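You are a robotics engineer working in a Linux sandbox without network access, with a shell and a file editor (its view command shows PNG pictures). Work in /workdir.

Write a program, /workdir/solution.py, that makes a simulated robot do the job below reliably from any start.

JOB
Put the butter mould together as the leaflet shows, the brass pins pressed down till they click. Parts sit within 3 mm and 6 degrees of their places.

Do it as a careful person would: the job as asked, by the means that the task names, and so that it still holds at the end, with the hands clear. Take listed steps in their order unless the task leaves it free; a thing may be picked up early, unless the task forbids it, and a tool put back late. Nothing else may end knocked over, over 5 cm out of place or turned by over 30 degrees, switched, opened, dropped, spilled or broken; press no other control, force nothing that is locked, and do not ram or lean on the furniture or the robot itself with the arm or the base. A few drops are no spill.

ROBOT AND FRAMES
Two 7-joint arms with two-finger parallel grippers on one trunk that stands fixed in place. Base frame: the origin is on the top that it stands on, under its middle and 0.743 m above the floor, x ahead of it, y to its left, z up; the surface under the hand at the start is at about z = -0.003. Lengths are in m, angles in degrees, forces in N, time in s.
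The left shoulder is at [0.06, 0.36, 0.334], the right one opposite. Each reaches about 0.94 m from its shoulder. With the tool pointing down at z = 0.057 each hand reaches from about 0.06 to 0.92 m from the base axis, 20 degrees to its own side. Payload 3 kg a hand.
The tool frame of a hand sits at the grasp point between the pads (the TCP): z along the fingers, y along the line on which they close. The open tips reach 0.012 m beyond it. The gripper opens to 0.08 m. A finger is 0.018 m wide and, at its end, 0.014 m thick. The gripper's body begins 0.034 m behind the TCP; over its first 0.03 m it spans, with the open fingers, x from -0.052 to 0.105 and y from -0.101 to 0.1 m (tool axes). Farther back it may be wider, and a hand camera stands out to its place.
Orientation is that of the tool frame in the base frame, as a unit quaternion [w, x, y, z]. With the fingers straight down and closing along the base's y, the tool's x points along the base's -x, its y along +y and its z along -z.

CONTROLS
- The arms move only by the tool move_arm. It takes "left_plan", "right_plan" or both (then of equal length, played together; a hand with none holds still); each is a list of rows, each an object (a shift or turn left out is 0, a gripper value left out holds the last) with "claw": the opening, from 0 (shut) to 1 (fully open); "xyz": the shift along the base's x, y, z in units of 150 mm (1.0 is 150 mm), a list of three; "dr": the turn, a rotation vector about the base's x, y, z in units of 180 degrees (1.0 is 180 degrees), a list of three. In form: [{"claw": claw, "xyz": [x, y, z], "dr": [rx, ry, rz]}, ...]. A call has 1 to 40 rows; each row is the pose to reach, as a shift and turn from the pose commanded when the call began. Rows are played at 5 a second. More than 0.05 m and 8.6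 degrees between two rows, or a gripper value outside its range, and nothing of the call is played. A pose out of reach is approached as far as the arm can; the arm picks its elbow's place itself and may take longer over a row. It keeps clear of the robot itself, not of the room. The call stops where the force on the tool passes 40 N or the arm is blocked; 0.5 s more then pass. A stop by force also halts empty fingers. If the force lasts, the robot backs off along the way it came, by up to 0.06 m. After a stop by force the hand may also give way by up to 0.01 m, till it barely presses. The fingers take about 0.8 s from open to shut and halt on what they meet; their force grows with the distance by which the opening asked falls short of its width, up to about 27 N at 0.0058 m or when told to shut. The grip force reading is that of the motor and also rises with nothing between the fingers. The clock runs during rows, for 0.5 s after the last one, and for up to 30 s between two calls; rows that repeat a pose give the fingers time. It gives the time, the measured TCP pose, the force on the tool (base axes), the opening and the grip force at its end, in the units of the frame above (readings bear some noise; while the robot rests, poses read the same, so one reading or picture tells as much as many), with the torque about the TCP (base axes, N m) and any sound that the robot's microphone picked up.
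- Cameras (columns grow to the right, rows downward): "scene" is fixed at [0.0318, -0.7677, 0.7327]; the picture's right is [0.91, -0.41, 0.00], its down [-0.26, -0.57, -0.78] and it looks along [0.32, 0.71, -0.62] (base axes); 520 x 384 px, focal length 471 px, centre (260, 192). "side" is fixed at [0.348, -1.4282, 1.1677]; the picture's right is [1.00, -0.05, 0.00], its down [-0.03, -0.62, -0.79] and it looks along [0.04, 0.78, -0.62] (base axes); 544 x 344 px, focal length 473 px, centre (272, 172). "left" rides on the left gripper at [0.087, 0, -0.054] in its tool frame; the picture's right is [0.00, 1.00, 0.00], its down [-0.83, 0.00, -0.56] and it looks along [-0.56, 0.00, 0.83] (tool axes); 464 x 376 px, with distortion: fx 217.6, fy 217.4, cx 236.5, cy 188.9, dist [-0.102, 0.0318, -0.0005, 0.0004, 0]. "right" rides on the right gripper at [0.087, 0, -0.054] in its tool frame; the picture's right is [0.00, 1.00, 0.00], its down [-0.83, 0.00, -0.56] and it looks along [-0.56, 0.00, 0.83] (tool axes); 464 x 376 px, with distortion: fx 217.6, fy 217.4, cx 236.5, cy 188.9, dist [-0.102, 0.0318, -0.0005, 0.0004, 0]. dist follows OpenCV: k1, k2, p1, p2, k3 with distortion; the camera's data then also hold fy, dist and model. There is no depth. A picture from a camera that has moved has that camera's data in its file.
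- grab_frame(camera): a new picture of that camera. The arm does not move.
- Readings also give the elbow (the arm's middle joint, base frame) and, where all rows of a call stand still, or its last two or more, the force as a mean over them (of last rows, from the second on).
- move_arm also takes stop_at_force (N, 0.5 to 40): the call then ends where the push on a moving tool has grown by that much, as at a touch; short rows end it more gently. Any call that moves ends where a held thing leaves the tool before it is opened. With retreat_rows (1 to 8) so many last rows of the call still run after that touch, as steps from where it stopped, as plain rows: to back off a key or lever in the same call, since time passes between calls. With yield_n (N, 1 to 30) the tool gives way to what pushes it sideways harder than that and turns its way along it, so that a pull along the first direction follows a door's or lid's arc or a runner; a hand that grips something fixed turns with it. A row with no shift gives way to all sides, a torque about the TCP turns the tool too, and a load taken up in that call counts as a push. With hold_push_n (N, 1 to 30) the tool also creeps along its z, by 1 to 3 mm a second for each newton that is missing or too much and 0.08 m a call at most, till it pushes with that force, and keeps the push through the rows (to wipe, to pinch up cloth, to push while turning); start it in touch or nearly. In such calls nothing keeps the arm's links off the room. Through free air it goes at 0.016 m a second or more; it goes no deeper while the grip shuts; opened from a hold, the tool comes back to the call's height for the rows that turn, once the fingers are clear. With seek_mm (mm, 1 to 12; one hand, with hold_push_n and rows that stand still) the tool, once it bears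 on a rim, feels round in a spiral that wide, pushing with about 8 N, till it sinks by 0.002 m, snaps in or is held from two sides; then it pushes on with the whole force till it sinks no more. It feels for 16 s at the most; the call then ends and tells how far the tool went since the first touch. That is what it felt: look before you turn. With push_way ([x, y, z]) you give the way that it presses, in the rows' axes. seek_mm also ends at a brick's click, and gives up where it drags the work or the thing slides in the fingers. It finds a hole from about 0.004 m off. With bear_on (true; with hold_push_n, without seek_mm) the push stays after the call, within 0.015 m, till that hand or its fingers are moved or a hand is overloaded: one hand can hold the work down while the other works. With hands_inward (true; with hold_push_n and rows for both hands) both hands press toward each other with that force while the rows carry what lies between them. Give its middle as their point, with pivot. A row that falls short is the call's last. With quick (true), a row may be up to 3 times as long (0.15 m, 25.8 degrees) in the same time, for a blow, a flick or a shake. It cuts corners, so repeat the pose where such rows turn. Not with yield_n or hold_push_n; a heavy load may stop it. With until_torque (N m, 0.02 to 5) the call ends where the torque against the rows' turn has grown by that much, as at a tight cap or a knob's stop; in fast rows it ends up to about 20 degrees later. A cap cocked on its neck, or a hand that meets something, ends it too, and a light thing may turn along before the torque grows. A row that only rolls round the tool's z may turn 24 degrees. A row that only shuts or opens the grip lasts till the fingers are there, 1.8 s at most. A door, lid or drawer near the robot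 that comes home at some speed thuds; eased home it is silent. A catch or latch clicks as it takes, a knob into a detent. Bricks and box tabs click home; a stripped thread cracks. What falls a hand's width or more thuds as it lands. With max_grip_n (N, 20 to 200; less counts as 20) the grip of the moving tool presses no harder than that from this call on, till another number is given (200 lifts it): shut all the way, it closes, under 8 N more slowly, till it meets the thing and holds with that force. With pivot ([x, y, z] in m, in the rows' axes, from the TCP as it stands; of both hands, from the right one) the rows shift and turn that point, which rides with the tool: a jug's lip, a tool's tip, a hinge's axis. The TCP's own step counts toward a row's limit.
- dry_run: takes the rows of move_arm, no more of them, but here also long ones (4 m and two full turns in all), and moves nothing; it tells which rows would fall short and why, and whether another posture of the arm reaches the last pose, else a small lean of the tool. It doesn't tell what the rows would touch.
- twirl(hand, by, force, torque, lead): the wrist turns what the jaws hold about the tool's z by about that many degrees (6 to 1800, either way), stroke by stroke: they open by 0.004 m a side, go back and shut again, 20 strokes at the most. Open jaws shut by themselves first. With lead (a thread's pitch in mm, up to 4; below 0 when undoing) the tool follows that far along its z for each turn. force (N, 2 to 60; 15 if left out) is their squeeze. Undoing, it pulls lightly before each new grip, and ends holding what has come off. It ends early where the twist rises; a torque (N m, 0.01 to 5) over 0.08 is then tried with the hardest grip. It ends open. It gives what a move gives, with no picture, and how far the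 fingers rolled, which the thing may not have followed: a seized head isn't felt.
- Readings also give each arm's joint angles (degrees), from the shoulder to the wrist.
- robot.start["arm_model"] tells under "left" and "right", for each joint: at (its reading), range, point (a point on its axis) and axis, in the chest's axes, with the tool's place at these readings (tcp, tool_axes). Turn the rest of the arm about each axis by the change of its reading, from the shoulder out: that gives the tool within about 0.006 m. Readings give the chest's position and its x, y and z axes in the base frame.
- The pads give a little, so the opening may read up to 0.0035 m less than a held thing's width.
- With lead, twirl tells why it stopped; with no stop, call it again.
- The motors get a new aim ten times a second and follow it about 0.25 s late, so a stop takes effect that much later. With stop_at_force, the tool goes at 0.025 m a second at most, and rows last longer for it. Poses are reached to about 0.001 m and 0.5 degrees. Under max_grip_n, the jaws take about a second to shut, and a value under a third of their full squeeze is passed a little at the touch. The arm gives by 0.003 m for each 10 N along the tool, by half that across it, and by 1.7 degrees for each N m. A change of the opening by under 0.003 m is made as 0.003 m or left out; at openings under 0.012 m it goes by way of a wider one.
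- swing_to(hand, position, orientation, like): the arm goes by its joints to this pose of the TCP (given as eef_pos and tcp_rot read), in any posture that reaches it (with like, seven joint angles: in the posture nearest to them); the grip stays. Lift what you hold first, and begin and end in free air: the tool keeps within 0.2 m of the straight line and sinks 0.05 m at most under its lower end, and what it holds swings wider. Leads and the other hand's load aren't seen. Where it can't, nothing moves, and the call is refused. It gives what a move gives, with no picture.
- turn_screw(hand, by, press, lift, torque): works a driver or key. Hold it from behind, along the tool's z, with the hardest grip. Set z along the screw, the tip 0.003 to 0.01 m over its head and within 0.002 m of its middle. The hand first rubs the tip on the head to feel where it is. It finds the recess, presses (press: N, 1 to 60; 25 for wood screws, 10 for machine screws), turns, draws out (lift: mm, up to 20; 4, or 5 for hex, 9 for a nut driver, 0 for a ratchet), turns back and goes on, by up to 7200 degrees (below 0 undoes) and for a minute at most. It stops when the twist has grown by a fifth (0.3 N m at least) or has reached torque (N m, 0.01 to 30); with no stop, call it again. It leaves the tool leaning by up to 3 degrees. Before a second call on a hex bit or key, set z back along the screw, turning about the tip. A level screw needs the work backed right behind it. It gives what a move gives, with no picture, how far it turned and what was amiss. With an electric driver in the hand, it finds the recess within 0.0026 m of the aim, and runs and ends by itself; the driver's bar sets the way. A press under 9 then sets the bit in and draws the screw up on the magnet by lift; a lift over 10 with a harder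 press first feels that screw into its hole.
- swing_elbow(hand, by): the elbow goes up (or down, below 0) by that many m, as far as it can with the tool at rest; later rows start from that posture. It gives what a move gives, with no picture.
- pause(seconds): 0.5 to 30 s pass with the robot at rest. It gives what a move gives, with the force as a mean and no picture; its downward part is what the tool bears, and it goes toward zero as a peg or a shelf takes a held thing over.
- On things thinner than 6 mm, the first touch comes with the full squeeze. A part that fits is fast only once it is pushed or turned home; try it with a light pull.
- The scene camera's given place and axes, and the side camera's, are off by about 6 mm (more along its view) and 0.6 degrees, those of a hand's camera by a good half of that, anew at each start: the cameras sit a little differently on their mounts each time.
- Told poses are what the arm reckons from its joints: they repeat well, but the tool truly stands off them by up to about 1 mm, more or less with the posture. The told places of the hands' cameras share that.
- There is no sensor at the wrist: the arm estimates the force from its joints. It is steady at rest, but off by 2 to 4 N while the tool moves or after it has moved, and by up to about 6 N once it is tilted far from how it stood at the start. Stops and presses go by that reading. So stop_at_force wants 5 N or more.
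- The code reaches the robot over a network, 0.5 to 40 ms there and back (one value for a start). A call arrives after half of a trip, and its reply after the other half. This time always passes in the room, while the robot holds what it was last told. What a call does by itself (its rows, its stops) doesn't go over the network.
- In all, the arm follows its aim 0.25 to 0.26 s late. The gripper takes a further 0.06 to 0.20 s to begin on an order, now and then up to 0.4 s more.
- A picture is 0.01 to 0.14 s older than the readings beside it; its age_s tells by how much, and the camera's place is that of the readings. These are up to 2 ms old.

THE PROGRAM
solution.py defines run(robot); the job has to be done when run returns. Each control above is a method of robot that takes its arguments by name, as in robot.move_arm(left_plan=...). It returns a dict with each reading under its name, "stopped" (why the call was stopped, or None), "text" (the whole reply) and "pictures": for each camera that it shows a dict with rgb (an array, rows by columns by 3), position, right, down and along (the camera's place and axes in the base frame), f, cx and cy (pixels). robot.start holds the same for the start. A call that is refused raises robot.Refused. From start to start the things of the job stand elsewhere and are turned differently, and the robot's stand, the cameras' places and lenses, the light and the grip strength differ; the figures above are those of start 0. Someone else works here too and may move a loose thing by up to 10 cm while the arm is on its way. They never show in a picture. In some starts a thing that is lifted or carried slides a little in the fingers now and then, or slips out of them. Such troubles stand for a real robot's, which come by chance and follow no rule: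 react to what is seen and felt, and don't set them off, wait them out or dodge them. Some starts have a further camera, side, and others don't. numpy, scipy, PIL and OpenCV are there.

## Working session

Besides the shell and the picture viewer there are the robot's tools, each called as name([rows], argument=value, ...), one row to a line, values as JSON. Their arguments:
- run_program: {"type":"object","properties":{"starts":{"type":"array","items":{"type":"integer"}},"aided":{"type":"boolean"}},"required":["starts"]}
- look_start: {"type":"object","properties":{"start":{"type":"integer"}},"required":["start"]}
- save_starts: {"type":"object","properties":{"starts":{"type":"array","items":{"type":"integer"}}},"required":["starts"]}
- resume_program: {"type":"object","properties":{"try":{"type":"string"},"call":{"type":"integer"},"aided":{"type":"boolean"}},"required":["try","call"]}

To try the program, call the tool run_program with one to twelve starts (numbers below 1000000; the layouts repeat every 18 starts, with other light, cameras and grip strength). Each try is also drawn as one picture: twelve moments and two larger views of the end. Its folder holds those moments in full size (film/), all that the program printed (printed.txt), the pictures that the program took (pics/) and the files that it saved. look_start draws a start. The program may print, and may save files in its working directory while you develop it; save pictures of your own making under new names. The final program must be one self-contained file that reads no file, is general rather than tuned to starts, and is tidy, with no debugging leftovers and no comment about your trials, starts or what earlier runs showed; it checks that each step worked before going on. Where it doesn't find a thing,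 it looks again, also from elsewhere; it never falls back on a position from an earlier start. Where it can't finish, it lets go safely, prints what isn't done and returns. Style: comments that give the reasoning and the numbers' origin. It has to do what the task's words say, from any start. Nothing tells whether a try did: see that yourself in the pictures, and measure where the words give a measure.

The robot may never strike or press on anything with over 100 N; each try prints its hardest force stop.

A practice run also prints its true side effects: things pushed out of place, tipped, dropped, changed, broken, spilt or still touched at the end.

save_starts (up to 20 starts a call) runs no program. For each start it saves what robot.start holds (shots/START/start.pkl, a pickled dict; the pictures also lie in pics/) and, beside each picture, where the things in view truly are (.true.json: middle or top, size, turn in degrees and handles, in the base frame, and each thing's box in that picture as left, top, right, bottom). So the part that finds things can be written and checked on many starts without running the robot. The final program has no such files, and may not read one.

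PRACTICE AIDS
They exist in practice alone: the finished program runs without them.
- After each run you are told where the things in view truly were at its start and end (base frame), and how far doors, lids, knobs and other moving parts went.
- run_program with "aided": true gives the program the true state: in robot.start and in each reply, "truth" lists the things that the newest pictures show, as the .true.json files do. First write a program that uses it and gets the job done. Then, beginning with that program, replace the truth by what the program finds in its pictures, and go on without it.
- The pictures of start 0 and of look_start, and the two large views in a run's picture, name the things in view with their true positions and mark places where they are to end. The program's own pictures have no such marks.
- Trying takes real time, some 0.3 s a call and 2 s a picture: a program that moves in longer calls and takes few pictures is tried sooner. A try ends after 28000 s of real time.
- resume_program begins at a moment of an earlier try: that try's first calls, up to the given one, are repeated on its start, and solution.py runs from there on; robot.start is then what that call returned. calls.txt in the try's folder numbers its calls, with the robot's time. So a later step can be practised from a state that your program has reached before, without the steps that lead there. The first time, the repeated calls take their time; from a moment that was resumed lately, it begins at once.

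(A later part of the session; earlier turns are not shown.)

```bash
cd /workdir && ls && ls runs | tail -30 && wc -l src/*.py && cat build.sh n.sh && cat src/a_geom.py src/b_shapes.py
```

```text
__pycache__
build.sh
dev
n.sh
pics
runs
shots
solution.py
src
src_v1
src_v2
start0
011_start2
011_start3
011_start4
011_start6
011_start8
012_start0
013_start1
013_start11
013_start12
013_start16
013_start17
013_start25
013_start6
013_start8
014_start0
015_start10
015_start13
015_start14
015_start15
015_start2
015_start23
015_start3
015_start9
016_start15
017_start10
017_start13
017_start14
017_start15
017_start25
017_start3
  140 src/a_geom.py
  164 src/b_shapes.py
  389 src/c_vision.py
  314 src/d_arm.py
  586 src/e_job.py
   41 src/x_collect.py
   19 src/x_guard.py
   12 src/x_resume.py
   19 src/x_wig.py
   50 src/z_rec.py
 1734 total
#!/bin/bash
# build.sh dev [extra python] | final
cd /workdir/src
if [ "$1" = final ]; then cat a_geom.py b_shapes.py c_vision.py d_arm.py e_job.py | grep -v '#DEV$' > ../solution.py
else (cat a_geom.py b_shapes.py c_vision.py d_arm.py e_job.py z_rec.py; echo "SURVEY_ONLY=False"; echo "$2") > ../solution.py; fi
python -m py_compile ../solution.py && wc -l ../solution.py
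#!/bin/bash
# n.sh run from to : notes between two calls
awk -v a=$2 -v b=$3 '{n=$1; gsub(/[#>]/,"",n); if(n+0>=a && n+0<=b) print}' /workdir/runs/$1/notes.txt | sed -E 's/stopped in row ([0-9]+) \([a-z]+ hand\): the force on the tool changed.*/TOUCH/' | cut -c1-${4:-200}
"""Put the butter mould together in the leaflet's order.

Print block, two grooved sides (grooves inward), two end pieces, two yokes, two
brass pins (pressed till they click), presser.

The hand cameras survey the table; things are found by colour and shape and then
measured by fitting their models' edges, which also calibrates the cameras' mounts
and gives the table's height. For each part a planner picks the arm and the grasp.
The part is measured again just before it is gripped, once more in the fingers
together with the mould, and a last time in its seat.

Poses are 4x4 matrices in the base frame. Lengths are in m unless marked mm.
"""
import itertools
from collections import namedtuple
from contextlib import suppress
from functools import cache

import cv2
import numpy as np
from scipy.sparse.csgraph import dijkstra
from scipy.spatial import ConvexHull
from scipy.spatial.transform import Rotation

MM = 0.001


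class Setback(Exception):
    """A step did not work; the job looks again and plans anew."""


# ---------------------------------------------------------------------------
# Poses and boxes
# ---------------------------------------------------------------------------

def pose(position=(0, 0, 0), axes=np.eye(3)):
    T = np.eye(4)
    T[:3, :3], T[:3, 3] = axes, position
    return T


def turn(axis, degrees):
    return pose(axes=Rotation.from_euler(axis, degrees, degrees=True).as_matrix())


def place_mm(x, y, z, yaw=0):
    return pose(np.array([x, y, z]) * MM) @ turn("z", yaw)


def raised(T, height):
    return pose((0, 0, height)) @ T


def apply(T, points):
    return np.asarray(points) @ T[:3, :3].T + T[:3, 3]


def from_vector(v):
    """Pose from a shift and a rotation vector (radians)."""
    return pose(v[:3], Rotation.from_rotvec(v[3:]).as_matrix())


def to_vector(T):
    return np.r_[T[:3, 3], Rotation.from_matrix(T[:3, :3]).as_rotvec()]


def differs(A, B, distance, degrees):
    gap = to_vector(inv(A) @ B)
    return norm(gap[:3]) > distance or norm(gap[3:]) > np.radians(degrees)


inv, norm = np.linalg.inv, np.linalg.norm
DOWN = turn("y", 180)  # fingers straight down, closing along y

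# Boxes with rounded corners: their poses (..., n, 4, 4) and, for each, three half
# extents and a radius. With extents of zero they also serve as capsules.
Boxes = namedtuple("Boxes", "T size")


def boxes_around(solids, radius=0.0):
    low = np.array([s.min(0) for s in solids])
    high = np.array([s.max(0) for s in solids])
    return Boxes(np.array([pose(c) for c in (low + high) / 2]),
                 np.c_[(high - low) / 2, np.full(len(solids), radius)])


def capsule(a, b, radius):
    along = np.subtract(b, a)
    axes = Rotation.align_vectors([along], [[0, 0, 1]])[0].as_matrix()
    return Boxes(pose(a + along / 2, axes)[None], np.array([[0, 0, norm(along) / 2, radius]]))


def moved(T, boxes):
    """The boxes carried along by one pose, or by each of a stack of poses."""
    return Boxes(T[..., None, :, :] @ boxes.T, boxes.size)


def grown(boxes, margin):
    return Boxes(boxes.T, boxes.size + (0, 0, 0, margin))


def some(boxes, start, stop=None):
    return Boxes(boxes.T[..., start:stop, :, :], boxes.size[start:stop])


def joined(groups):
    return Boxes(np.concatenate([g.T for g in groups], -3), np.vstack([g.size for g in groups]))


def clearance(moving, fixed, enough=0.06):
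    """For each of a stack of box sets, its least distance from the fixed boxes.

    The gap along any direction is a lower bound of the distance. Tried are the 15
    separating axes and the line between the boxes' (nearly) closest points.
    """
    def nearest(T, half, point):
        local = np.einsum("...ji,...j->...i", T[..., :3, :3], point - T[..., :3, 3])
        local = np.clip(local, -half, half)
        return np.einsum("...ij,...j->...i", T[..., :3, :3], local) + T[..., :3, 3]

    centres = moving.T[:, :, None, :3, 3]
    rough = norm(nearest(fixed.T, fixed.size[:, :3], centres) - centres, axis=-1)
    rough -= (norm(moving.size[:, :3], axis=1) + moving.size[:, 3])[:, None] + fixed.size[:, 3]
    k, i, j = np.nonzero(rough < enough)
    A, a, B, b = moving.T[k, i], moving.size[i], fixed.T[j], fixed.size[j]
    on_a = A[:, :3, 3]
    for _ in range(3):
        on_b = nearest(B, b[:, :3], on_a)
        on_a = nearest(A, a[:, :3], on_b)
    u, v = A[:, :3, :3].transpose(0, 2, 1), B[:, :3, :3].transpose(0, 2, 1)
    crossed = np.cross(u[:, :, None], v[:, None]).reshape(-1, 9, 3)
    axes = np.concatenate([u, v, crossed, (on_b - on_a)[:, None]], 1) + 1e-9
    axes /= norm(axes, axis=2, keepdims=True)
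    gaps = (abs(axes @ (B - A)[:, :3, 3:]) - abs(axes @ A[:, :3, :3]) @ a[:, :3, None]
            - abs(axes @ B[:, :3, :3]) @ b[:, :3, None])
    least = np.full(len(moving.T), enough)
    np.minimum.at(least, k, gaps.max((1, 2), initial=-1) - a[:, 3] - b[:, 3])
    return least


# ---------------------------------------------------------------------------
# The things. Their measured sizes are in mm, the origin is the middle of the foot.
# ---------------------------------------------------------------------------

def cuboid(*ranges):
    """Corners of a box; a range is (from, to), or a width about zero."""
    spans = [r if np.ndim(r) else (-r / 2, r / 2) for r in ranges]
    return np.array(list(itertools.product(*spans))) * MM


def rectangle(length, width, z, x=0, y=0):
    corners = ((1, 1), (-1, 1), (-1, -1), (1, -1))
    return np.array([(x + i * length / 2, y + j * width / 2, z) for i, j in corners]) * MM


def circle(radius, z, x=0, y=0):
    a = np.radians(np.arange(0, 360, 22.5))
    return np.c_[x + radius * np.cos(a), y + radius * np.sin(a), z + 0 * a] * MM


def slab(length, width, foot, top, foot_chamfer=0, top_chamfer=0):
    levels = ((foot, foot_chamfer), (foot + foot_chamfer, 0), (top - top_chamfer, 0), (top, top_chamfer))
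    return np.vstack([rectangle(length - 2 * c, width - 2 * c, z) for z, c in levels])


def turned(*profile):
    """A round solid from (radius, height) pairs."""
    return np.vstack([circle(r, z) for r, z in profile])


class Shape:
    """Convex solids, and the outlines of holes in their top (marks)."""

    def __init__(self, name, colour, solids, marks=(), grip=None, is_round=False):
        self.name, self.colour, self.solids = name, colour, solids
        self.grip, self.is_round = grip, is_round  # the box that fingers take; round about z?
        self.boxes = boxes_around(solids)
        self.corners = np.vstack(solids)
        self.planes, edges = [], []
        hulls = [ConvexHull(points) for points in solids]
        for index, hull in enumerate(hulls):
            self.planes.append(np.unique(hull.equations.round(6), axis=0))
            for face, neighbours in enumerate(hull.neighbors):
                for k, other in enumerate(neighbours):
                    normals = hull.equations[[face, other], :3]
                    if other > face and normals[0] @ normals[1] < 0.9999:
                        edges.append((hull.points[np.delete(hull.simplices[face], k)], normals, index))
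        for mark in marks:
            edges += [(mark[[k - 1, k]], [(0, 0, 1)] * 2, -1) for k in range(len(mark))]
        self.ends, self.normals, self.owner = (np.array(column) for column in zip(*edges))
        self.middle = np.average(self.boxes.T[:, :3, 3], axis=0, weights=[h.volume for h in hulls])
        self.radius = norm(self.corners - self.middle, axis=1).max()

    def outside(self, points):
        """How far the points lie outside (below zero: inside)."""
        return np.min([(points @ p[:, :3].T + p[:, 3]).max(1) for p in self.planes], 0)

    def hides(self, eye, points, owner=None):
        """Which points the solids hide from the eye (or touch), other than each point's own solid."""
        hidden = np.zeros(len(points), bool)
        sight = points - eye
        if (norm(np.cross(sight, self.middle - eye), axis=1) < self.radius * norm(sight, axis=1)).any():
            for index, planes in enumerate(self.planes):
                a, b = (p @ planes[:, :3].T + planes[:, 3] - 0.3 * MM for p in (points, eye))
                crossing = a / (a - b + 1e-12)
                enters, leaves = np.where(a > 0, crossing, 0).max(1), np.where(b > 0, crossing, 1).min(1)
                hidden |= (enters <= leaves) & ~((a > 0) & (b > 0)).any(1) & (owner != index)
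        return hidden

    def outline(self, eye, step):
        """Points `step` radians apart on the edges that show: silhouette, sharp folds, marks.

        Returns them with their edges' directions and outward normals.
        """
        start, along = self.ends[:, 0], self.ends[:, 1] - self.ends[:, 0]
        sight = eye - self.ends.mean(1)
        distance = norm(sight, axis=1)
        facing = np.einsum("ijk,ik->ij", self.normals, sight) / distance[:, None]
        sharp = ((self.normals[:, 0] * self.normals[:, 1]).sum(1) < 0.3) | (self.owner < 0)
        shows = (facing.prod(1) < 0) | (sharp & (facing > 0.12).all(1))
        angle = np.r_[0, np.cumsum(shows * norm(np.cross(along, sight), axis=1) / distance ** 2)]
        at = np.arange(step / 2, angle[-1], step)
        edge = np.searchsorted(angle, at) - 1
        points = start[edge] + along[edge] * ((at - angle[edge]) / np.diff(angle)[edge])[:, None]
        lifted = points + np.outer(self.owner[edge] < 0, (0, 0, 0.5 * MM))
        seen = ~self.hides(eye, lifted, self.owner[edge])
        return points[seen], along[edge[seen]], self.normals[edge[seen]].sum(1)


def side_solids():
    """A 176 x 14 x 64 board less two grooves, 11 wide and 5 deep, in its +y face."""
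    board = slab(176, 14, 0, 64, 1.2, 1.2)
    cuts = [((-88, -7), (88, 2)), ((-88, 2), (-66, 7)), ((-55, 2), (55, 7)), ((66, 2), (88, 7))]
    return [np.clip(board, np.r_[low, 0] * MM, np.r_[high, 64] * MM) for low, high in cuts]


BOTH = (1, -1)
TABLE = np.array([0.83, 1.37])  # depth and length, in m
BASE = Shape("base", "yellow", [cuboid(210, 116, (0, 22))],
             [rectangle(93.2, 37.2, 22)] + [rectangle(177.4, 15.2, 22, y=33 * s) for s in BOTH]
             + [circle(4.6, 22, x=78 * s) for s in BOTH])
BLOCK = Shape("print block", "red", [slab(107.6, 49.9, 5.5, 21.5, 0.3, 0.9), slab(92, 36, 0, 5.5, 1.3)],
              [circle(6.1, 21.5, x=7.7 * s) * (1, 1.2, 1) for s in BOTH],  # the carving's two ovals
              grip=cuboid(107.6, 49.9, (5.5, 21.5)))
SIDE = Shape("grooved side", "yellow", side_solids(), grip=cuboid(176, 14, (0, 64)))
END = Shape("end piece", "yellow", [slab(10, 60.8, 0, 56, 2, 2)], grip=cuboid(10, 60.8, (0, 56)))
YOKE = Shape("yoke", "red",
             [cuboid(18, 104, (20, 36))]
             + [np.vstack([cuboid(18, (40.6 * s, 52 * s), (5.7, 20)), cuboid(18, (43.4 * s, 52 * s), (0, 0))])
                for s in BOTH],
             [circle(4.6, 36)], grip=cuboid(18, 104, (20, 36)))
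PIN = Shape("brass pin", "yellow",
            [turned((2.4, 0), (3.9, 3.7), (3.9, 86.4)), turned((9, 86.4), (9.9, 88.3), (9.9, 102.3), (6, 105.6))],
            grip=cuboid(20, 20, (86, 105.6)), is_round=True)
PRESSER = Shape("presser", "yellow",
                [slab(107, 49.3, 0, 11.6, 1.7, 0.7), turned((9, 11.6), (9, 50)),
                 turned((9, 50), (15, 58), (15, 75), (10.7, 78.5), (2, 80))],
                grip=cuboid(30, 30, (50, 80)), is_round=True)
LONG_DRAINER = Shape("long drainer", "yellow", [cuboid(116, 200, (0, 20))])
SHORT_DRAINER = Shape("short drainer", "yellow", [cuboid(104, 170, (0, 30))])
# The leaflet is a board that leans back by 30 degrees on its stand; its x points away from the reader.
LEANING = place_mm(-96, 0, 3) @ turn("y", 30)
LEAFLET = Shape("leaflet", "light", [apply(LEANING, cuboid((0, 4), 420, (0, 302)))])
LEAFLET.boxes = moved(LEANING, boxes_around([cuboid((0, 150), 420, (0, 302))], 3 * MM))

# Where the drainers' slots hold their parts.
RACKS = {
    LONG_DRAINER: [(SIDE, place_mm(33 * s, 0, 8, 90)) for s in BOTH],
    SHORT_DRAINER: [(END, place_mm(28 * s, -40, 16)) for s in BOTH] + [(PIN, place_mm(28 * s, 50, 6)) for s in BOTH],
}

# The leaflet's steps: each kind of part with its seats on the base. The sides sink
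# 8 mm into their slots, the yokes' bars rest on them, the pins' heads on the yokes.
STEPS = [
    (BLOCK, [place_mm(0, 0, 16.5)]),
    (SIDE, [place_mm(0, -33, 14), place_mm(0, 33, 14, 180)]),
    (END, [place_mm(60.5 * s, 0, 22) for s in BOTH]),
    (YOKE, [place_mm(78 * s, 0, 58) for s in BOTH]),
    (PIN, [place_mm(78 * s, 0, 8) for s in BOTH]),
    (PRESSER, [place_mm(0, 0, 38)]),
]


def equal_turns(shape):
    """The turns about its own z that leave a part looking and fitting the same."""
    step = {SIDE: 360, LONG_DRAINER: 360, SHORT_DRAINER: 360, LEAFLET: 360, PIN: 30}.get(shape, 180)
    return [turn("z", a) for a in range(0, 360, step)]


@cache
def resting_poses(shape):
    """The distinct ways a part can rest on a level top at the origin, upright first."""
    hull = ConvexHull(shape.corners)
    found = []
    for plane in sorted(np.unique(hull.equations.round(5), axis=0), key=lambda plane: plane[2]):
        T = pose(axes=Rotation.align_vectors([(0, 0, -1)], [plane[:3]])[0].as_matrix()) @ pose(-shape.middle)
        height = -apply(T, shape.corners)[:, 2].min()
        plumb = apply(inv(T), circle(50, -1000) * height)  # under its middle, when tipped by 3 degrees any way
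        stands = (plumb @ hull.equations[:, :3].T + hull.equations[:, 3]).max() < 0.02 * MM
        if stands and all(norm(apply(E, T[2, :3]) - old[2, :3]) > 0.3 for old in found for E in equal_turns(shape)):
            found.append(raised(T, height))
    return found
```

```bash
cd /workdir && cat src/c_vision.py
```

```text
# ---------------------------------------------------------------------------
# Seeing
# ---------------------------------------------------------------------------

def play(shift_mm, turn_degrees):
    """How far a pose may be off (one sigma) along and about the x, y and z of what carries it."""
    return np.r_[np.broadcast_to(shift_mm, 3) * MM, np.radians(np.broadcast_to(turn_degrees, 3))]


LYING = play((30, 30, 0.5), (0.15, 0.15, 20))  # free on the table; the rest is the arm's own error
SLOTTED = play((1, 1, 0.1), (0.15, 0.15, 1.5))  # it stands on its slot's floor
# A held part, in level axes with y across the pads. These centre it, but it may sink or pivot between them.
HELD = play((0.3, 0.3, 8), 0.3)
PIVOTED = play((0.6, 0.3, 8), (0.5, 5, 0.5))
ASTRAY = play(10, 10)
SEEN, SURE = 0.45, 0.75  # values of Scene.match: a right pose gives 0.55 to 0.95


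class Frame:
    """A pose that pictures can correct: its `rest` pose on the parent, and an offset from that.

    The offset goes along and about the axes of a hinge; by default the parent's, at the rest position.
    """

    def __init__(self, parent, rest, freedom):
        self.put(parent, rest, freedom)

    def put(self, parent, rest, freedom, hinge=None):
        self.parent, self.rest, self.freedom, self.own_hinge, self.offset = parent, rest, freedom, hinge, np.zeros(6)

    def hand_to(self, parent, freedom):
        self.put(parent, inv(parent.T) @ self.T, freedom)

    @property
    def carrier(self):
        return self.parent.T if self.parent else pose()

    @property
    def hinge(self):
        return pose(self.rest[:3, 3]) if self.own_hinge is None else self.own_hinge

    @property
    def local(self):
        return self.hinge @ from_vector(self.offset) @ inv(self.hinge) @ self.rest

    @property
    def T(self):
        return self.carrier @ self.local

    def rides_on(self, other):
        return self is other or (isinstance(self.parent, Frame) and self.parent.rides_on(other))


class Thing(Frame):
    def __init__(self, shape, parent, rest, freedom):
        super().__init__(parent, rest, freedom)
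        self.shape, self.home = shape, rest
        self.haunts = []  # slots, as (support, pose), in or on which it may have come to lie

    @property
    def boxes(self):
        return moved(self.T, self.shape.boxes)

    @property
    def middle(self):
        return apply(self.T, self.shape.middle)


def sample(image, pixels, how=cv2.INTER_LINEAR):
    return cv2.remap(image, pixels.astype(np.float32), None, how)


Edges = namedtuple("Edges", "points slopes misses weights colours")


class View(Frame):
    """A hand camera's picture. Its own offset is the error of the arm's told pose."""

    def __init__(self, picture, mount, robot_boxes):
        axes = Rotation.from_matrix(np.c_[picture["right"], picture["down"], picture["along"]]).as_matrix()
        super().__init__(None, pose(picture["position"], axes), play(0.4, 0.09))
        self.mount, self.lens = mount, np.array(picture["dist"], float)
        self.focal, self.centre = np.array([picture["f"], picture["fy"]]), np.array([picture["cx"], picture["cy"]])
        self.image = cv2.GaussianBlur(picture["rgb"].astype(np.float32), (0, 0), 0.6)
        height, width = self.image.shape[:2]
        coarse = (np.dstack(np.meshgrid(np.arange(1, width, 2), np.arange(1, height, 2))) - self.centre) / self.focal
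        flat = cv2.undistortPoints(coarse.reshape(-1, 1, 2), np.eye(3), self.lens)[:, 0]
        self.rays = np.vstack([flat.T, np.ones(len(flat))]).astype(np.float32)
        self.free_depth = np.pad(self.depth_of(robot_boxes)[4:-4, 4:-4], 4)

        # Colours are taken relative to the table's grey: the darker of the nearly neutral pixels.
        logs = np.log(cv2.GaussianBlur(self.image, (0, 0), 0.8) + 10)
        neutral = logs[self.free_depth > 8]
        warmth = neutral[:, 0] - neutral[:, 2]
        neutral = neutral[warmth < np.percentile(warmth, 5) + 0.2]
        grey = np.median(neutral[neutral[:, 1] <= np.percentile(neutral[:, 1], 60)], 0)
        red, green, blue = cv2.split(logs - grey)
        warmth = red - blue  # table within 0.08, walls and leaflet 0.1, drainers 0.25, wood and brass more
        wood = np.clip((warmth - 0.11) / 0.1, 0, 1)
        reddish = np.clip(((red - green) / np.maximum(warmth, 0.01) - 0.33) / 0.08, 0, 1)  # pale 0.32, red 0.42
        # For each colour, from 1 where a pixel has it to 0 where it shows the table.
        self.evidence = {"yellow": wood * (1 - 0.25 * reddish), "red": wood * (0.6 + 0.4 * reddish),
                         "light": np.clip((warmth + 0.12 * green - 0.08) / 0.06, 0, 1)}

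    @property
    def T(self):
        return self.rest @ from_vector(self.mount.offset + self.offset)

    def project(self, points):
        """Pixel indices and depths. The told centre counts from a pixel's corner, hence the half."""
        x, y, depth = np.moveaxis(apply(inv(self.T), points), -1, 0)
        x, y = (np.where(depth > 0.01, np.clip(c / np.maximum(depth, 0.01), -3, 3), 3) for c in (x, y))
        k1, k2, p1, p2, k3 = self.lens
        r = x * x + y * y
        gain = 1 + r * (k1 + r * (k2 + r * k3)) + 2 * (p1 * y + p2 * x)
        return np.stack([x * gain + p2 * r, y * gain + p1 * r], -1) * self.focal + self.centre - 0.5, depth

    def depth_of(self, boxes):
        """The depth at which each pixel's ray meets one of the boxes; 9 m where it meets none."""
        depth = np.full(self.rays.shape[1], 9, np.float32)
        for T, size in zip((inv(boxes.T) @ self.T).astype(np.float32), boxes.size.astype(np.float32)):
            slowness = 1 / (T[:3, :3] @ self.rays + 1e-12)
            middle, half = -T[:3, 3:] * slowness, (size[:3, None] + size[3]) * abs(slowness)
            enters, leaves = (middle - half).max(0), (middle + half).min(0)
            depth = np.where((0 < enters) & (enters < leaves), np.minimum(depth, enters), depth)
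        return depth.reshape(len(self.image) // 2, -1).repeat(2, 0).repeat(2, 1)

    def behind(self, points, things):
        """Which points the things hide."""
        hidden, eye = np.zeros(len(points), bool), self.T[:3, 3]
        for thing in things:
            back = inv(thing.T)
            hidden |= thing.shape.hides(apply(back, eye), apply(back, points))
        return hidden

    def edges(self, thing, things, reach):
        """Look for the thing's edges within `reach` pixels of where its model puts them.

        For each model point: how many pixels outward the edge lies (miss), how clear it is
        (weight), by how many pixels a shift of the point would move it (slope), and whether
        the colours on its two sides are the expected ones.
        """
        T, eye = thing.T, self.T[:3, 3]
        points, along, outward = thing.shape.outline(apply(inv(T), eye), 3 / self.focal[0])
        points = apply(T, points)
        pixels, depth = self.project(points)
        column, row = np.clip(pixels + 0.5, 0, np.array(self.free_depth.shape[::-1]) - 1).astype(int).T
        seen = depth.clip(MM) < self.free_depth[row, column]
        if seen.any():
            nearer = points + (eye - points) * 2 * MM / depth[:, None]  # an edge that rests on something shows
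            seen &= ~self.behind(nearer, [other for other in things if other is not thing])
        if not seen.any():
            return Edges(points[seen], points[seen], *np.zeros((3, 0)))
        points, pixels = points[seen], pixels[seen]
        motion = (self.project(points[:, None] + 1e-5 * np.eye(3))[0] - pixels[:, None]) / 1e-5
        tangent = np.einsum("nij,ni->nj", motion, along[seen] @ T[:3, :3].T)
        tangent /= norm(tangent, axis=1, keepdims=True)
        normal = tangent[:, ::-1] * (1, -1)
        normal *= np.where(np.einsum("nij,ni,nj->n", motion, outward[seen] @ T[:3, :3].T, normal) < 0, -1, 1)[:, None]
        slopes = np.einsum("nij,nj->ni", motion, normal)

        def across(steps, aside=0):
            return (pixels + aside * tangent)[:, None] + steps[:, None] * normal[:, None]

        steps = np.arange(-reach - 1, reach + 1.1, 0.5)
        profile = sum(sample(self.image, across(steps, k), cv2.INTER_CUBIC) for k in (-1, 0, 1)) / 3
        change, steps = norm(profile[:, 2:] - profile[:, :-2], axis=2), steps[2:-2]
        peaks = (change[:, 1:-1] >= change[:, :-2]) & (change[:, 1:-1] > change[:, 2:])
        # Colour bleeds by about 2 pixels, so the outside is judged at 3.5: wood or table?
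        beside = points + 3.5 * slopes / (slopes ** 2).sum(1, keepdims=True)
        backed = self.behind(eye + 9 * (beside - eye), [other for other in things if other.shape is not LEAFLET])
        inside, outside = (sample(self.evidence[thing.shape.colour], across(steps + k)) for k in (-1, 3.5))
        colours = inside * (1 - abs(np.minimum(2 * outside, 1) - backed[:, None]))
        best = (peaks * change[:, 1:-1] * (0.1 + colours) * np.exp(-(steps / reach) ** 2)).argmax(1)
        rows = np.arange(len(points))
        before, peak, after = (change[rows, best + k] for k in range(3))
        misses = steps[best] + np.clip((before - after) / np.minimum(before - 2 * peak + after, -1e-6), -1, 1) / 4
        weights = np.clip((peak - 4) / 15, 0, 1) * peaks[rows, best]  # grain alone makes about 4 levels a pixel
        return Edges(points, slopes, misses, weights, colours[rows, best])

    def layer(self, image, points):
        return sample(image, self.project(points)[0])


class Scene:
    """The table, the things found on it so far, and the ways to measure them."""

    def __init__(self):
        self.table = Frame(None, pose(), play((0.001, 0.001, 10), (0.02, 0.02, 0.001)))
        self.things = []

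    def group(self, thing):
        """The thing with all that sits on it."""
        return [other for other in self.things if other.rides_on(thing)]

    def adjust(self, views, free, reaches=(8, 5, 3, 2, 2)):
        """Move the free frames till the models' edges lie on the pictures' (robust least squares)."""
        moving = [thing for thing in self.things if any(thing.rides_on(frame) for frame in free)]
        stiffness = np.concatenate([frame.freedom for frame in free]) ** -2
        # What lies loose has no place to be drawn back to; there the stiffness only damps the steps.
        anchor = stiffness * np.concatenate([frame.freedom < play(20, 15) for frame in free])
        for reach in reaches:
            rows = []
            for view, thing in itertools.product(views, moving):
                edges = view.edges(thing, self.things, reach)
                effect = np.zeros((len(edges.points), len(stiffness)))
                for k, frame in enumerate(free):
                    sign = thing.rides_on(frame) - (frame in (view, view.mount))
                    if sign:
                        T = frame.carrier @ frame.hinge @ pose(frame.offset[:3]) if sign > 0 else view.T
                        moments = np.cross(edges.points - T[:3, 3], edges.slopes)
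                        effect[:, 6 * k:6 * k + 6] = sign * np.c_[edges.slopes @ T[:3, :3], moments @ T[:3, :3]]
                rows.append((effect, edges.misses, edges.weights * (0.2 + 0.8 * edges.colours)))
            effect, misses, weights = (np.concatenate(column) for column in zip(*rows))
            offsets, step = np.concatenate([frame.offset for frame in free]), np.zeros(len(stiffness))
            for tolerance in reach / np.array([1, 2, 4, 5]):  # what stays far off is some other edge
                weighted = effect.T * weights / (1 + ((misses - effect @ step) / tolerance) ** 2)
                step = np.linalg.solve(weighted @ effect + np.diag(stiffness), weighted @ misses - anchor * offsets)
            for frame, offset in zip(free, (offsets + step).reshape(-1, 6)):
                frame.offset = offset

    def match(self, things, views):
        """How well the pictures bear the models out (0 to 1), and on how many edge points.

        It is the share of points that have an edge within a pixel, between the right colours.
        """
        found = [view.edges(thing, self.things, 2) for view, thing in itertools.product(views, things)]
        good = np.concatenate([(abs(e.misses) < 1) * np.minimum(3 * e.weights, 1) * e.colours for e in found])
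        return good.sum() / (len(good) + 5), len(good)

    def floor(self, centre, cells, cell):
        """A square grid on the table's plane, along its edges."""
        line = np.arange(-cells, cells + 1) * cell
        x, y, _ = apply(inv(self.table.T), centre)
        return apply(self.table.T, np.dstack(np.meshgrid(line + x, line + y, 0, indexing="ij")))

    def find_table(self, views):
        """Lay the table's rectangle over its colour, in a map of 1 cm cells round the robot."""
        floor = apply(pose((0, 0, self.table.T[2, 3])), np.dstack(np.mgrid[-150:151, -150:151, :1]) * 0.01)
        dark = np.zeros(floor.shape[:2], np.float32)
        for view in views:  # things can hide the table but not feign it, so seeing it counts double
            dark += view.layer((2 - 3 * view.evidence["light"]) * (view.free_depth > 8), floor)
        dark, best = dark.clip(-1, 1), []
        for yaw in np.arange(-90, 90, 0.5):
            turned_map = cv2.warpAffine(dark, cv2.getRotationMatrix2D((150, 150), -yaw, 1), dark.shape)
            fill = cv2.blur(turned_map, np.round(TABLE[::-1] / 0.01).astype(int))[150:]  # the robot is on its near half
            i, j = np.unravel_index(fill.argmax(), fill.shape)
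            best.append((fill.max(), turn("z", yaw) @ pose((i * 0.01, j * 0.01 - 1.5, 0))))
        fill, self.table.rest = max(best, key=lambda entry: entry[0])
        self.dark = dark  #DEV
        return fill

    def template(self, thing, cell):
        """Points on top of the group (weights adding up to 1) and in a ring round it (to -1).

        Rows are x, y from the thing, height over the table, weight.
        """
        origin = self.table.T @ pose((*thing.rest[:2, 3], 0))
        group = [(member.shape, inv(origin) @ member.T) for member in self.group(thing)]
        corners, rim = np.vstack([apply(T, shape.corners) for shape, T in group]), np.array([4.5, 4.5, 0]) * cell
        grid = np.stack(np.meshgrid(*map(np.arange, corners.min(0) - rim, corners.max(0) + rim, [cell] * 3)), -1)
        gaps = [shape.outside(apply(inv(T), grid.reshape(-1, 3))) for shape, T in group]
        solid = np.min(gaps, 0).reshape(grid.shape[:3]) < cell / 4
        top, covered = (solid * grid[..., 2]).max(2), solid.any(2).astype(np.uint8)
        ring = cv2.dilate(covered, np.ones((7, 7))) > cv2.dilate(covered, np.ones((3, 3)))
        rows = []
        for where, height, weight, count in ((covered > 0, top, 1, 120), (ring, 0 * top, -0.5, 70),
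                                             (ring, cv2.dilate(top, np.ones((7, 7))), -0.5, 70)):
            points = np.c_[grid[where][:, 0, :2], height[where]]
            points = points[np.random.default_rng(len(rows)).permutation(len(points))[:count]]
            rows.append(np.c_[points, np.full(len(points), weight / len(points))])
        return np.vstack(rows)

    def unexplained(self, view, known):
        """Mask of the pixels that look onto the table and show neither the robot nor a known thing."""
        top = Boxes(self.table.T[None], np.array([[*(TABLE / 2 - 0.02), MM, 0]]))
        mask = (view.free_depth > 8) & (view.depth_of(top) < 8)
        for thing in known:
            mask &= view.depth_of(grown(thing.boxes, 3 * MM)) > 8
        return mask.astype(np.float32)

    def candidates(self, thing, views, centre, radius, count):
        """Rest poses, level shifts and turns of its own, at which its colour fills its template best."""
        cell = 0.015 if thing.shape is LEAFLET else 0.005
        template = self.template(thing, cell)
        pad, half = int(norm(template[:, :2], axis=1).max() / cell) + 2, int(radius / cell)
        floor = self.floor(centre, half + pad, cell)
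        masks = [self.unexplained(view, [t for t in self.things if not t.rides_on(thing)]) for view in views]
        images = [np.dstack([(2 * view.evidence[thing.shape.colour] - 1) * mask, mask])
                  for view, mask in zip(views, masks)]
        levels, layers = np.round(template[:, 2] / (2 * cell)), {}
        for level in set(levels):
            total = sum(view.layer(image, floor + (0, 0, 2 * cell * level)) for view, image in zip(views, images))
            layers[level] = total[..., 0] / (total[..., 1] + 0.3)
        # Of turns that look the same, the smallest is taken. The leaflet faces the table's front.
        twofold = thing.T[2, 2] > 0.9 and len(equal_turns(thing.shape)) > 1
        widest = 30 if thing.shape is LEAFLET else 90 if twofold else 180
        yaws = np.arange(-widest, widest, min(widest / 10, 6))
        scores = np.zeros((len(yaws), 2 * half + 1, 2 * half + 1), np.float32)
        for score, yaw in zip(scores, yaws):
            cells = np.round(apply(turn("z", yaw), template[:, :3])[:, :2] / cell).astype(int) + pad
            for (i, j), level, weight in zip(cells, levels, template[:, 3].tolist()):
                score += weight * layers[level][i:i + len(score), j:j + len(score)]
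        found = []
        for _ in range(count):
            k, i, j = np.unravel_index(scores.argmax(), scores.shape)
            x, y, _ = apply(inv(self.table.T), floor[i + pad, j + pad])
            found.append(pose((x, y, thing.rest[2, 3]), (turn("z", yaws[k]) @ thing.rest)[:3, :3]))
            scores[np.arange(k - 4, k + 5) % len(yaws), max(i - 6, 0):i + 7, max(j - 6, 0):j + 7] = -9
        return found

    def overlaps(self, thing):
        others = [other.boxes for other in self.things if not other.rides_on(thing)]
        return bool(others) and clearance(moved(thing.T[None], thing.shape.boxes), joined(others))[0] < -8 * MM

    def best_of(self, thing, starts, views, reaches):
        """Fit from each (rest, offset) in the picture that shows most of it, and keep the best match."""
        results = []
        for thing.rest, thing.offset in starts:
            view = max(views, key=lambda v: self.match([thing], [v])[1])
            self.adjust([view], [thing], reaches)
            match = self.match(self.group(thing), [view])[0] * (thing.parent is not self.table or not self.overlaps(thing))
            results.append((match, thing.rest, thing.offset))
        match, thing.rest, thing.offset = max(results, key=lambda result: result[0])
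        self.results = results  #DEV
        return match

    def find(self, thing, views, centre, radius):
        """Put a thing that lies on the table where it matches best within the radius; returns that match."""
        thing.offset = np.zeros(6)
        starts = [(rest, thing.offset) for rest in self.candidates(thing, views, centre, radius, 8)]
        return self.best_of(thing, starts, views, (10, 7, 5, 3, 2))

    def locate(self, thing, views, centre, radius):
        """Find a thing however it lies: where it was, in or on a slot, or on the table. Was it found?"""
        before = (thing.parent, thing.rest, thing.freedom)
        self.adjust(views, [other for other in self.things if other.parent is self.table and other.shape.grip is None], (4, 2))
        self.adjust(views, [thing], (2, 2))
        stays = self.match([thing], views)[0]
        results = [(stays + 0.12, *before)]  # a freer fit gains about that much by chance
        if stays < 0.6:
            for support, slot in thing.haunts:
                for x, z, lean in itertools.product((0, -8, 8), (0, 8, 20), (0, -12, 12)):
                    thing.put(support, slot, ASTRAY)
                    thing.offset = play((x, 0, z), (lean, 0, 0))
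                    self.adjust(views, [thing], (8, 5, 3, 2))
                    results.append((self.match([thing], views)[0], support, thing.local, SLOTTED))
            for rest in resting_poses(thing.shape) if thing.shape.grip is not None else [pose()]:
                thing.put(self.table, rest, LYING)
                self.find(thing, views, centre, radius)
                self.adjust(views, [thing], (3, 2))
                results.append((self.match([thing], views)[0] * (not self.overlaps(thing)), self.table, thing.local, LYING))
        match, *place = max(results, key=lambda result: result[0])
        thing.put(*place if match > SEEN else before)
        note('locate', thing, stays, match, np.round(sorted(r[0] for r in results)[-4:], 2))  #DEV
        return match > SEEN

    def track(self, thing, view):
        """Measure a thing on the table anew, searching the 10 cm it may have been moved. False if it is gone."""
        before, centre = (thing.rest, thing.offset), thing.middle
        if self.match(self.group(thing), [view])[1] < 30:
            note('unseen', thing)  #DEV
            return True  # its place does not show
        match = self.best_of(thing, [before], [view], (10, 7, 5, 3, 2))
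        if match < SURE or norm(thing.middle - centre) > 4 * MM:
            fitted = (thing.rest, thing.offset)
            if self.find(thing, [view], centre, 0.14) < match + 0.05:
                thing.rest, thing.offset = fitted
        match, count = self.match(self.group(thing), [view])
        note('track', thing, match, count)  #DEV
        if match < SEEN or count < 20:
            thing.rest, thing.offset = before
            return False
        return True

    def follow(self, part, view):
        """Measure a held part. One camera hardly sees depth, so only the moves that the pads allow are fitted."""
        sinkings = [part.offset + play((0, 0, z), 0) for z in (0, -4, -8, -13, 4)]
        sunk, offset = self.best_of(part, [(part.rest, start) for start in sinkings], [view], (4, 3, 2)), part.offset
        part.freedom = PIVOTED
        starts = [(part.rest, start + play(0, (0, pitch, 0)))
                  for start in (sinkings[0], offset) for pitch in (0, -3, 3, -9, 9)]
        pivoted = self.best_of(part, starts, [view], (6, 4, 3, 2))
        note('held', part, pivoted, sunk, offset[2] * 1e3)  #DEV
        if part.shape in (END, PIN) and pivoted < sunk + 0.1:  # seen edge-on, chance alone can gain that much
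            part.offset = offset
        part.put(part.parent, part.local, HELD, part.hinge)
```

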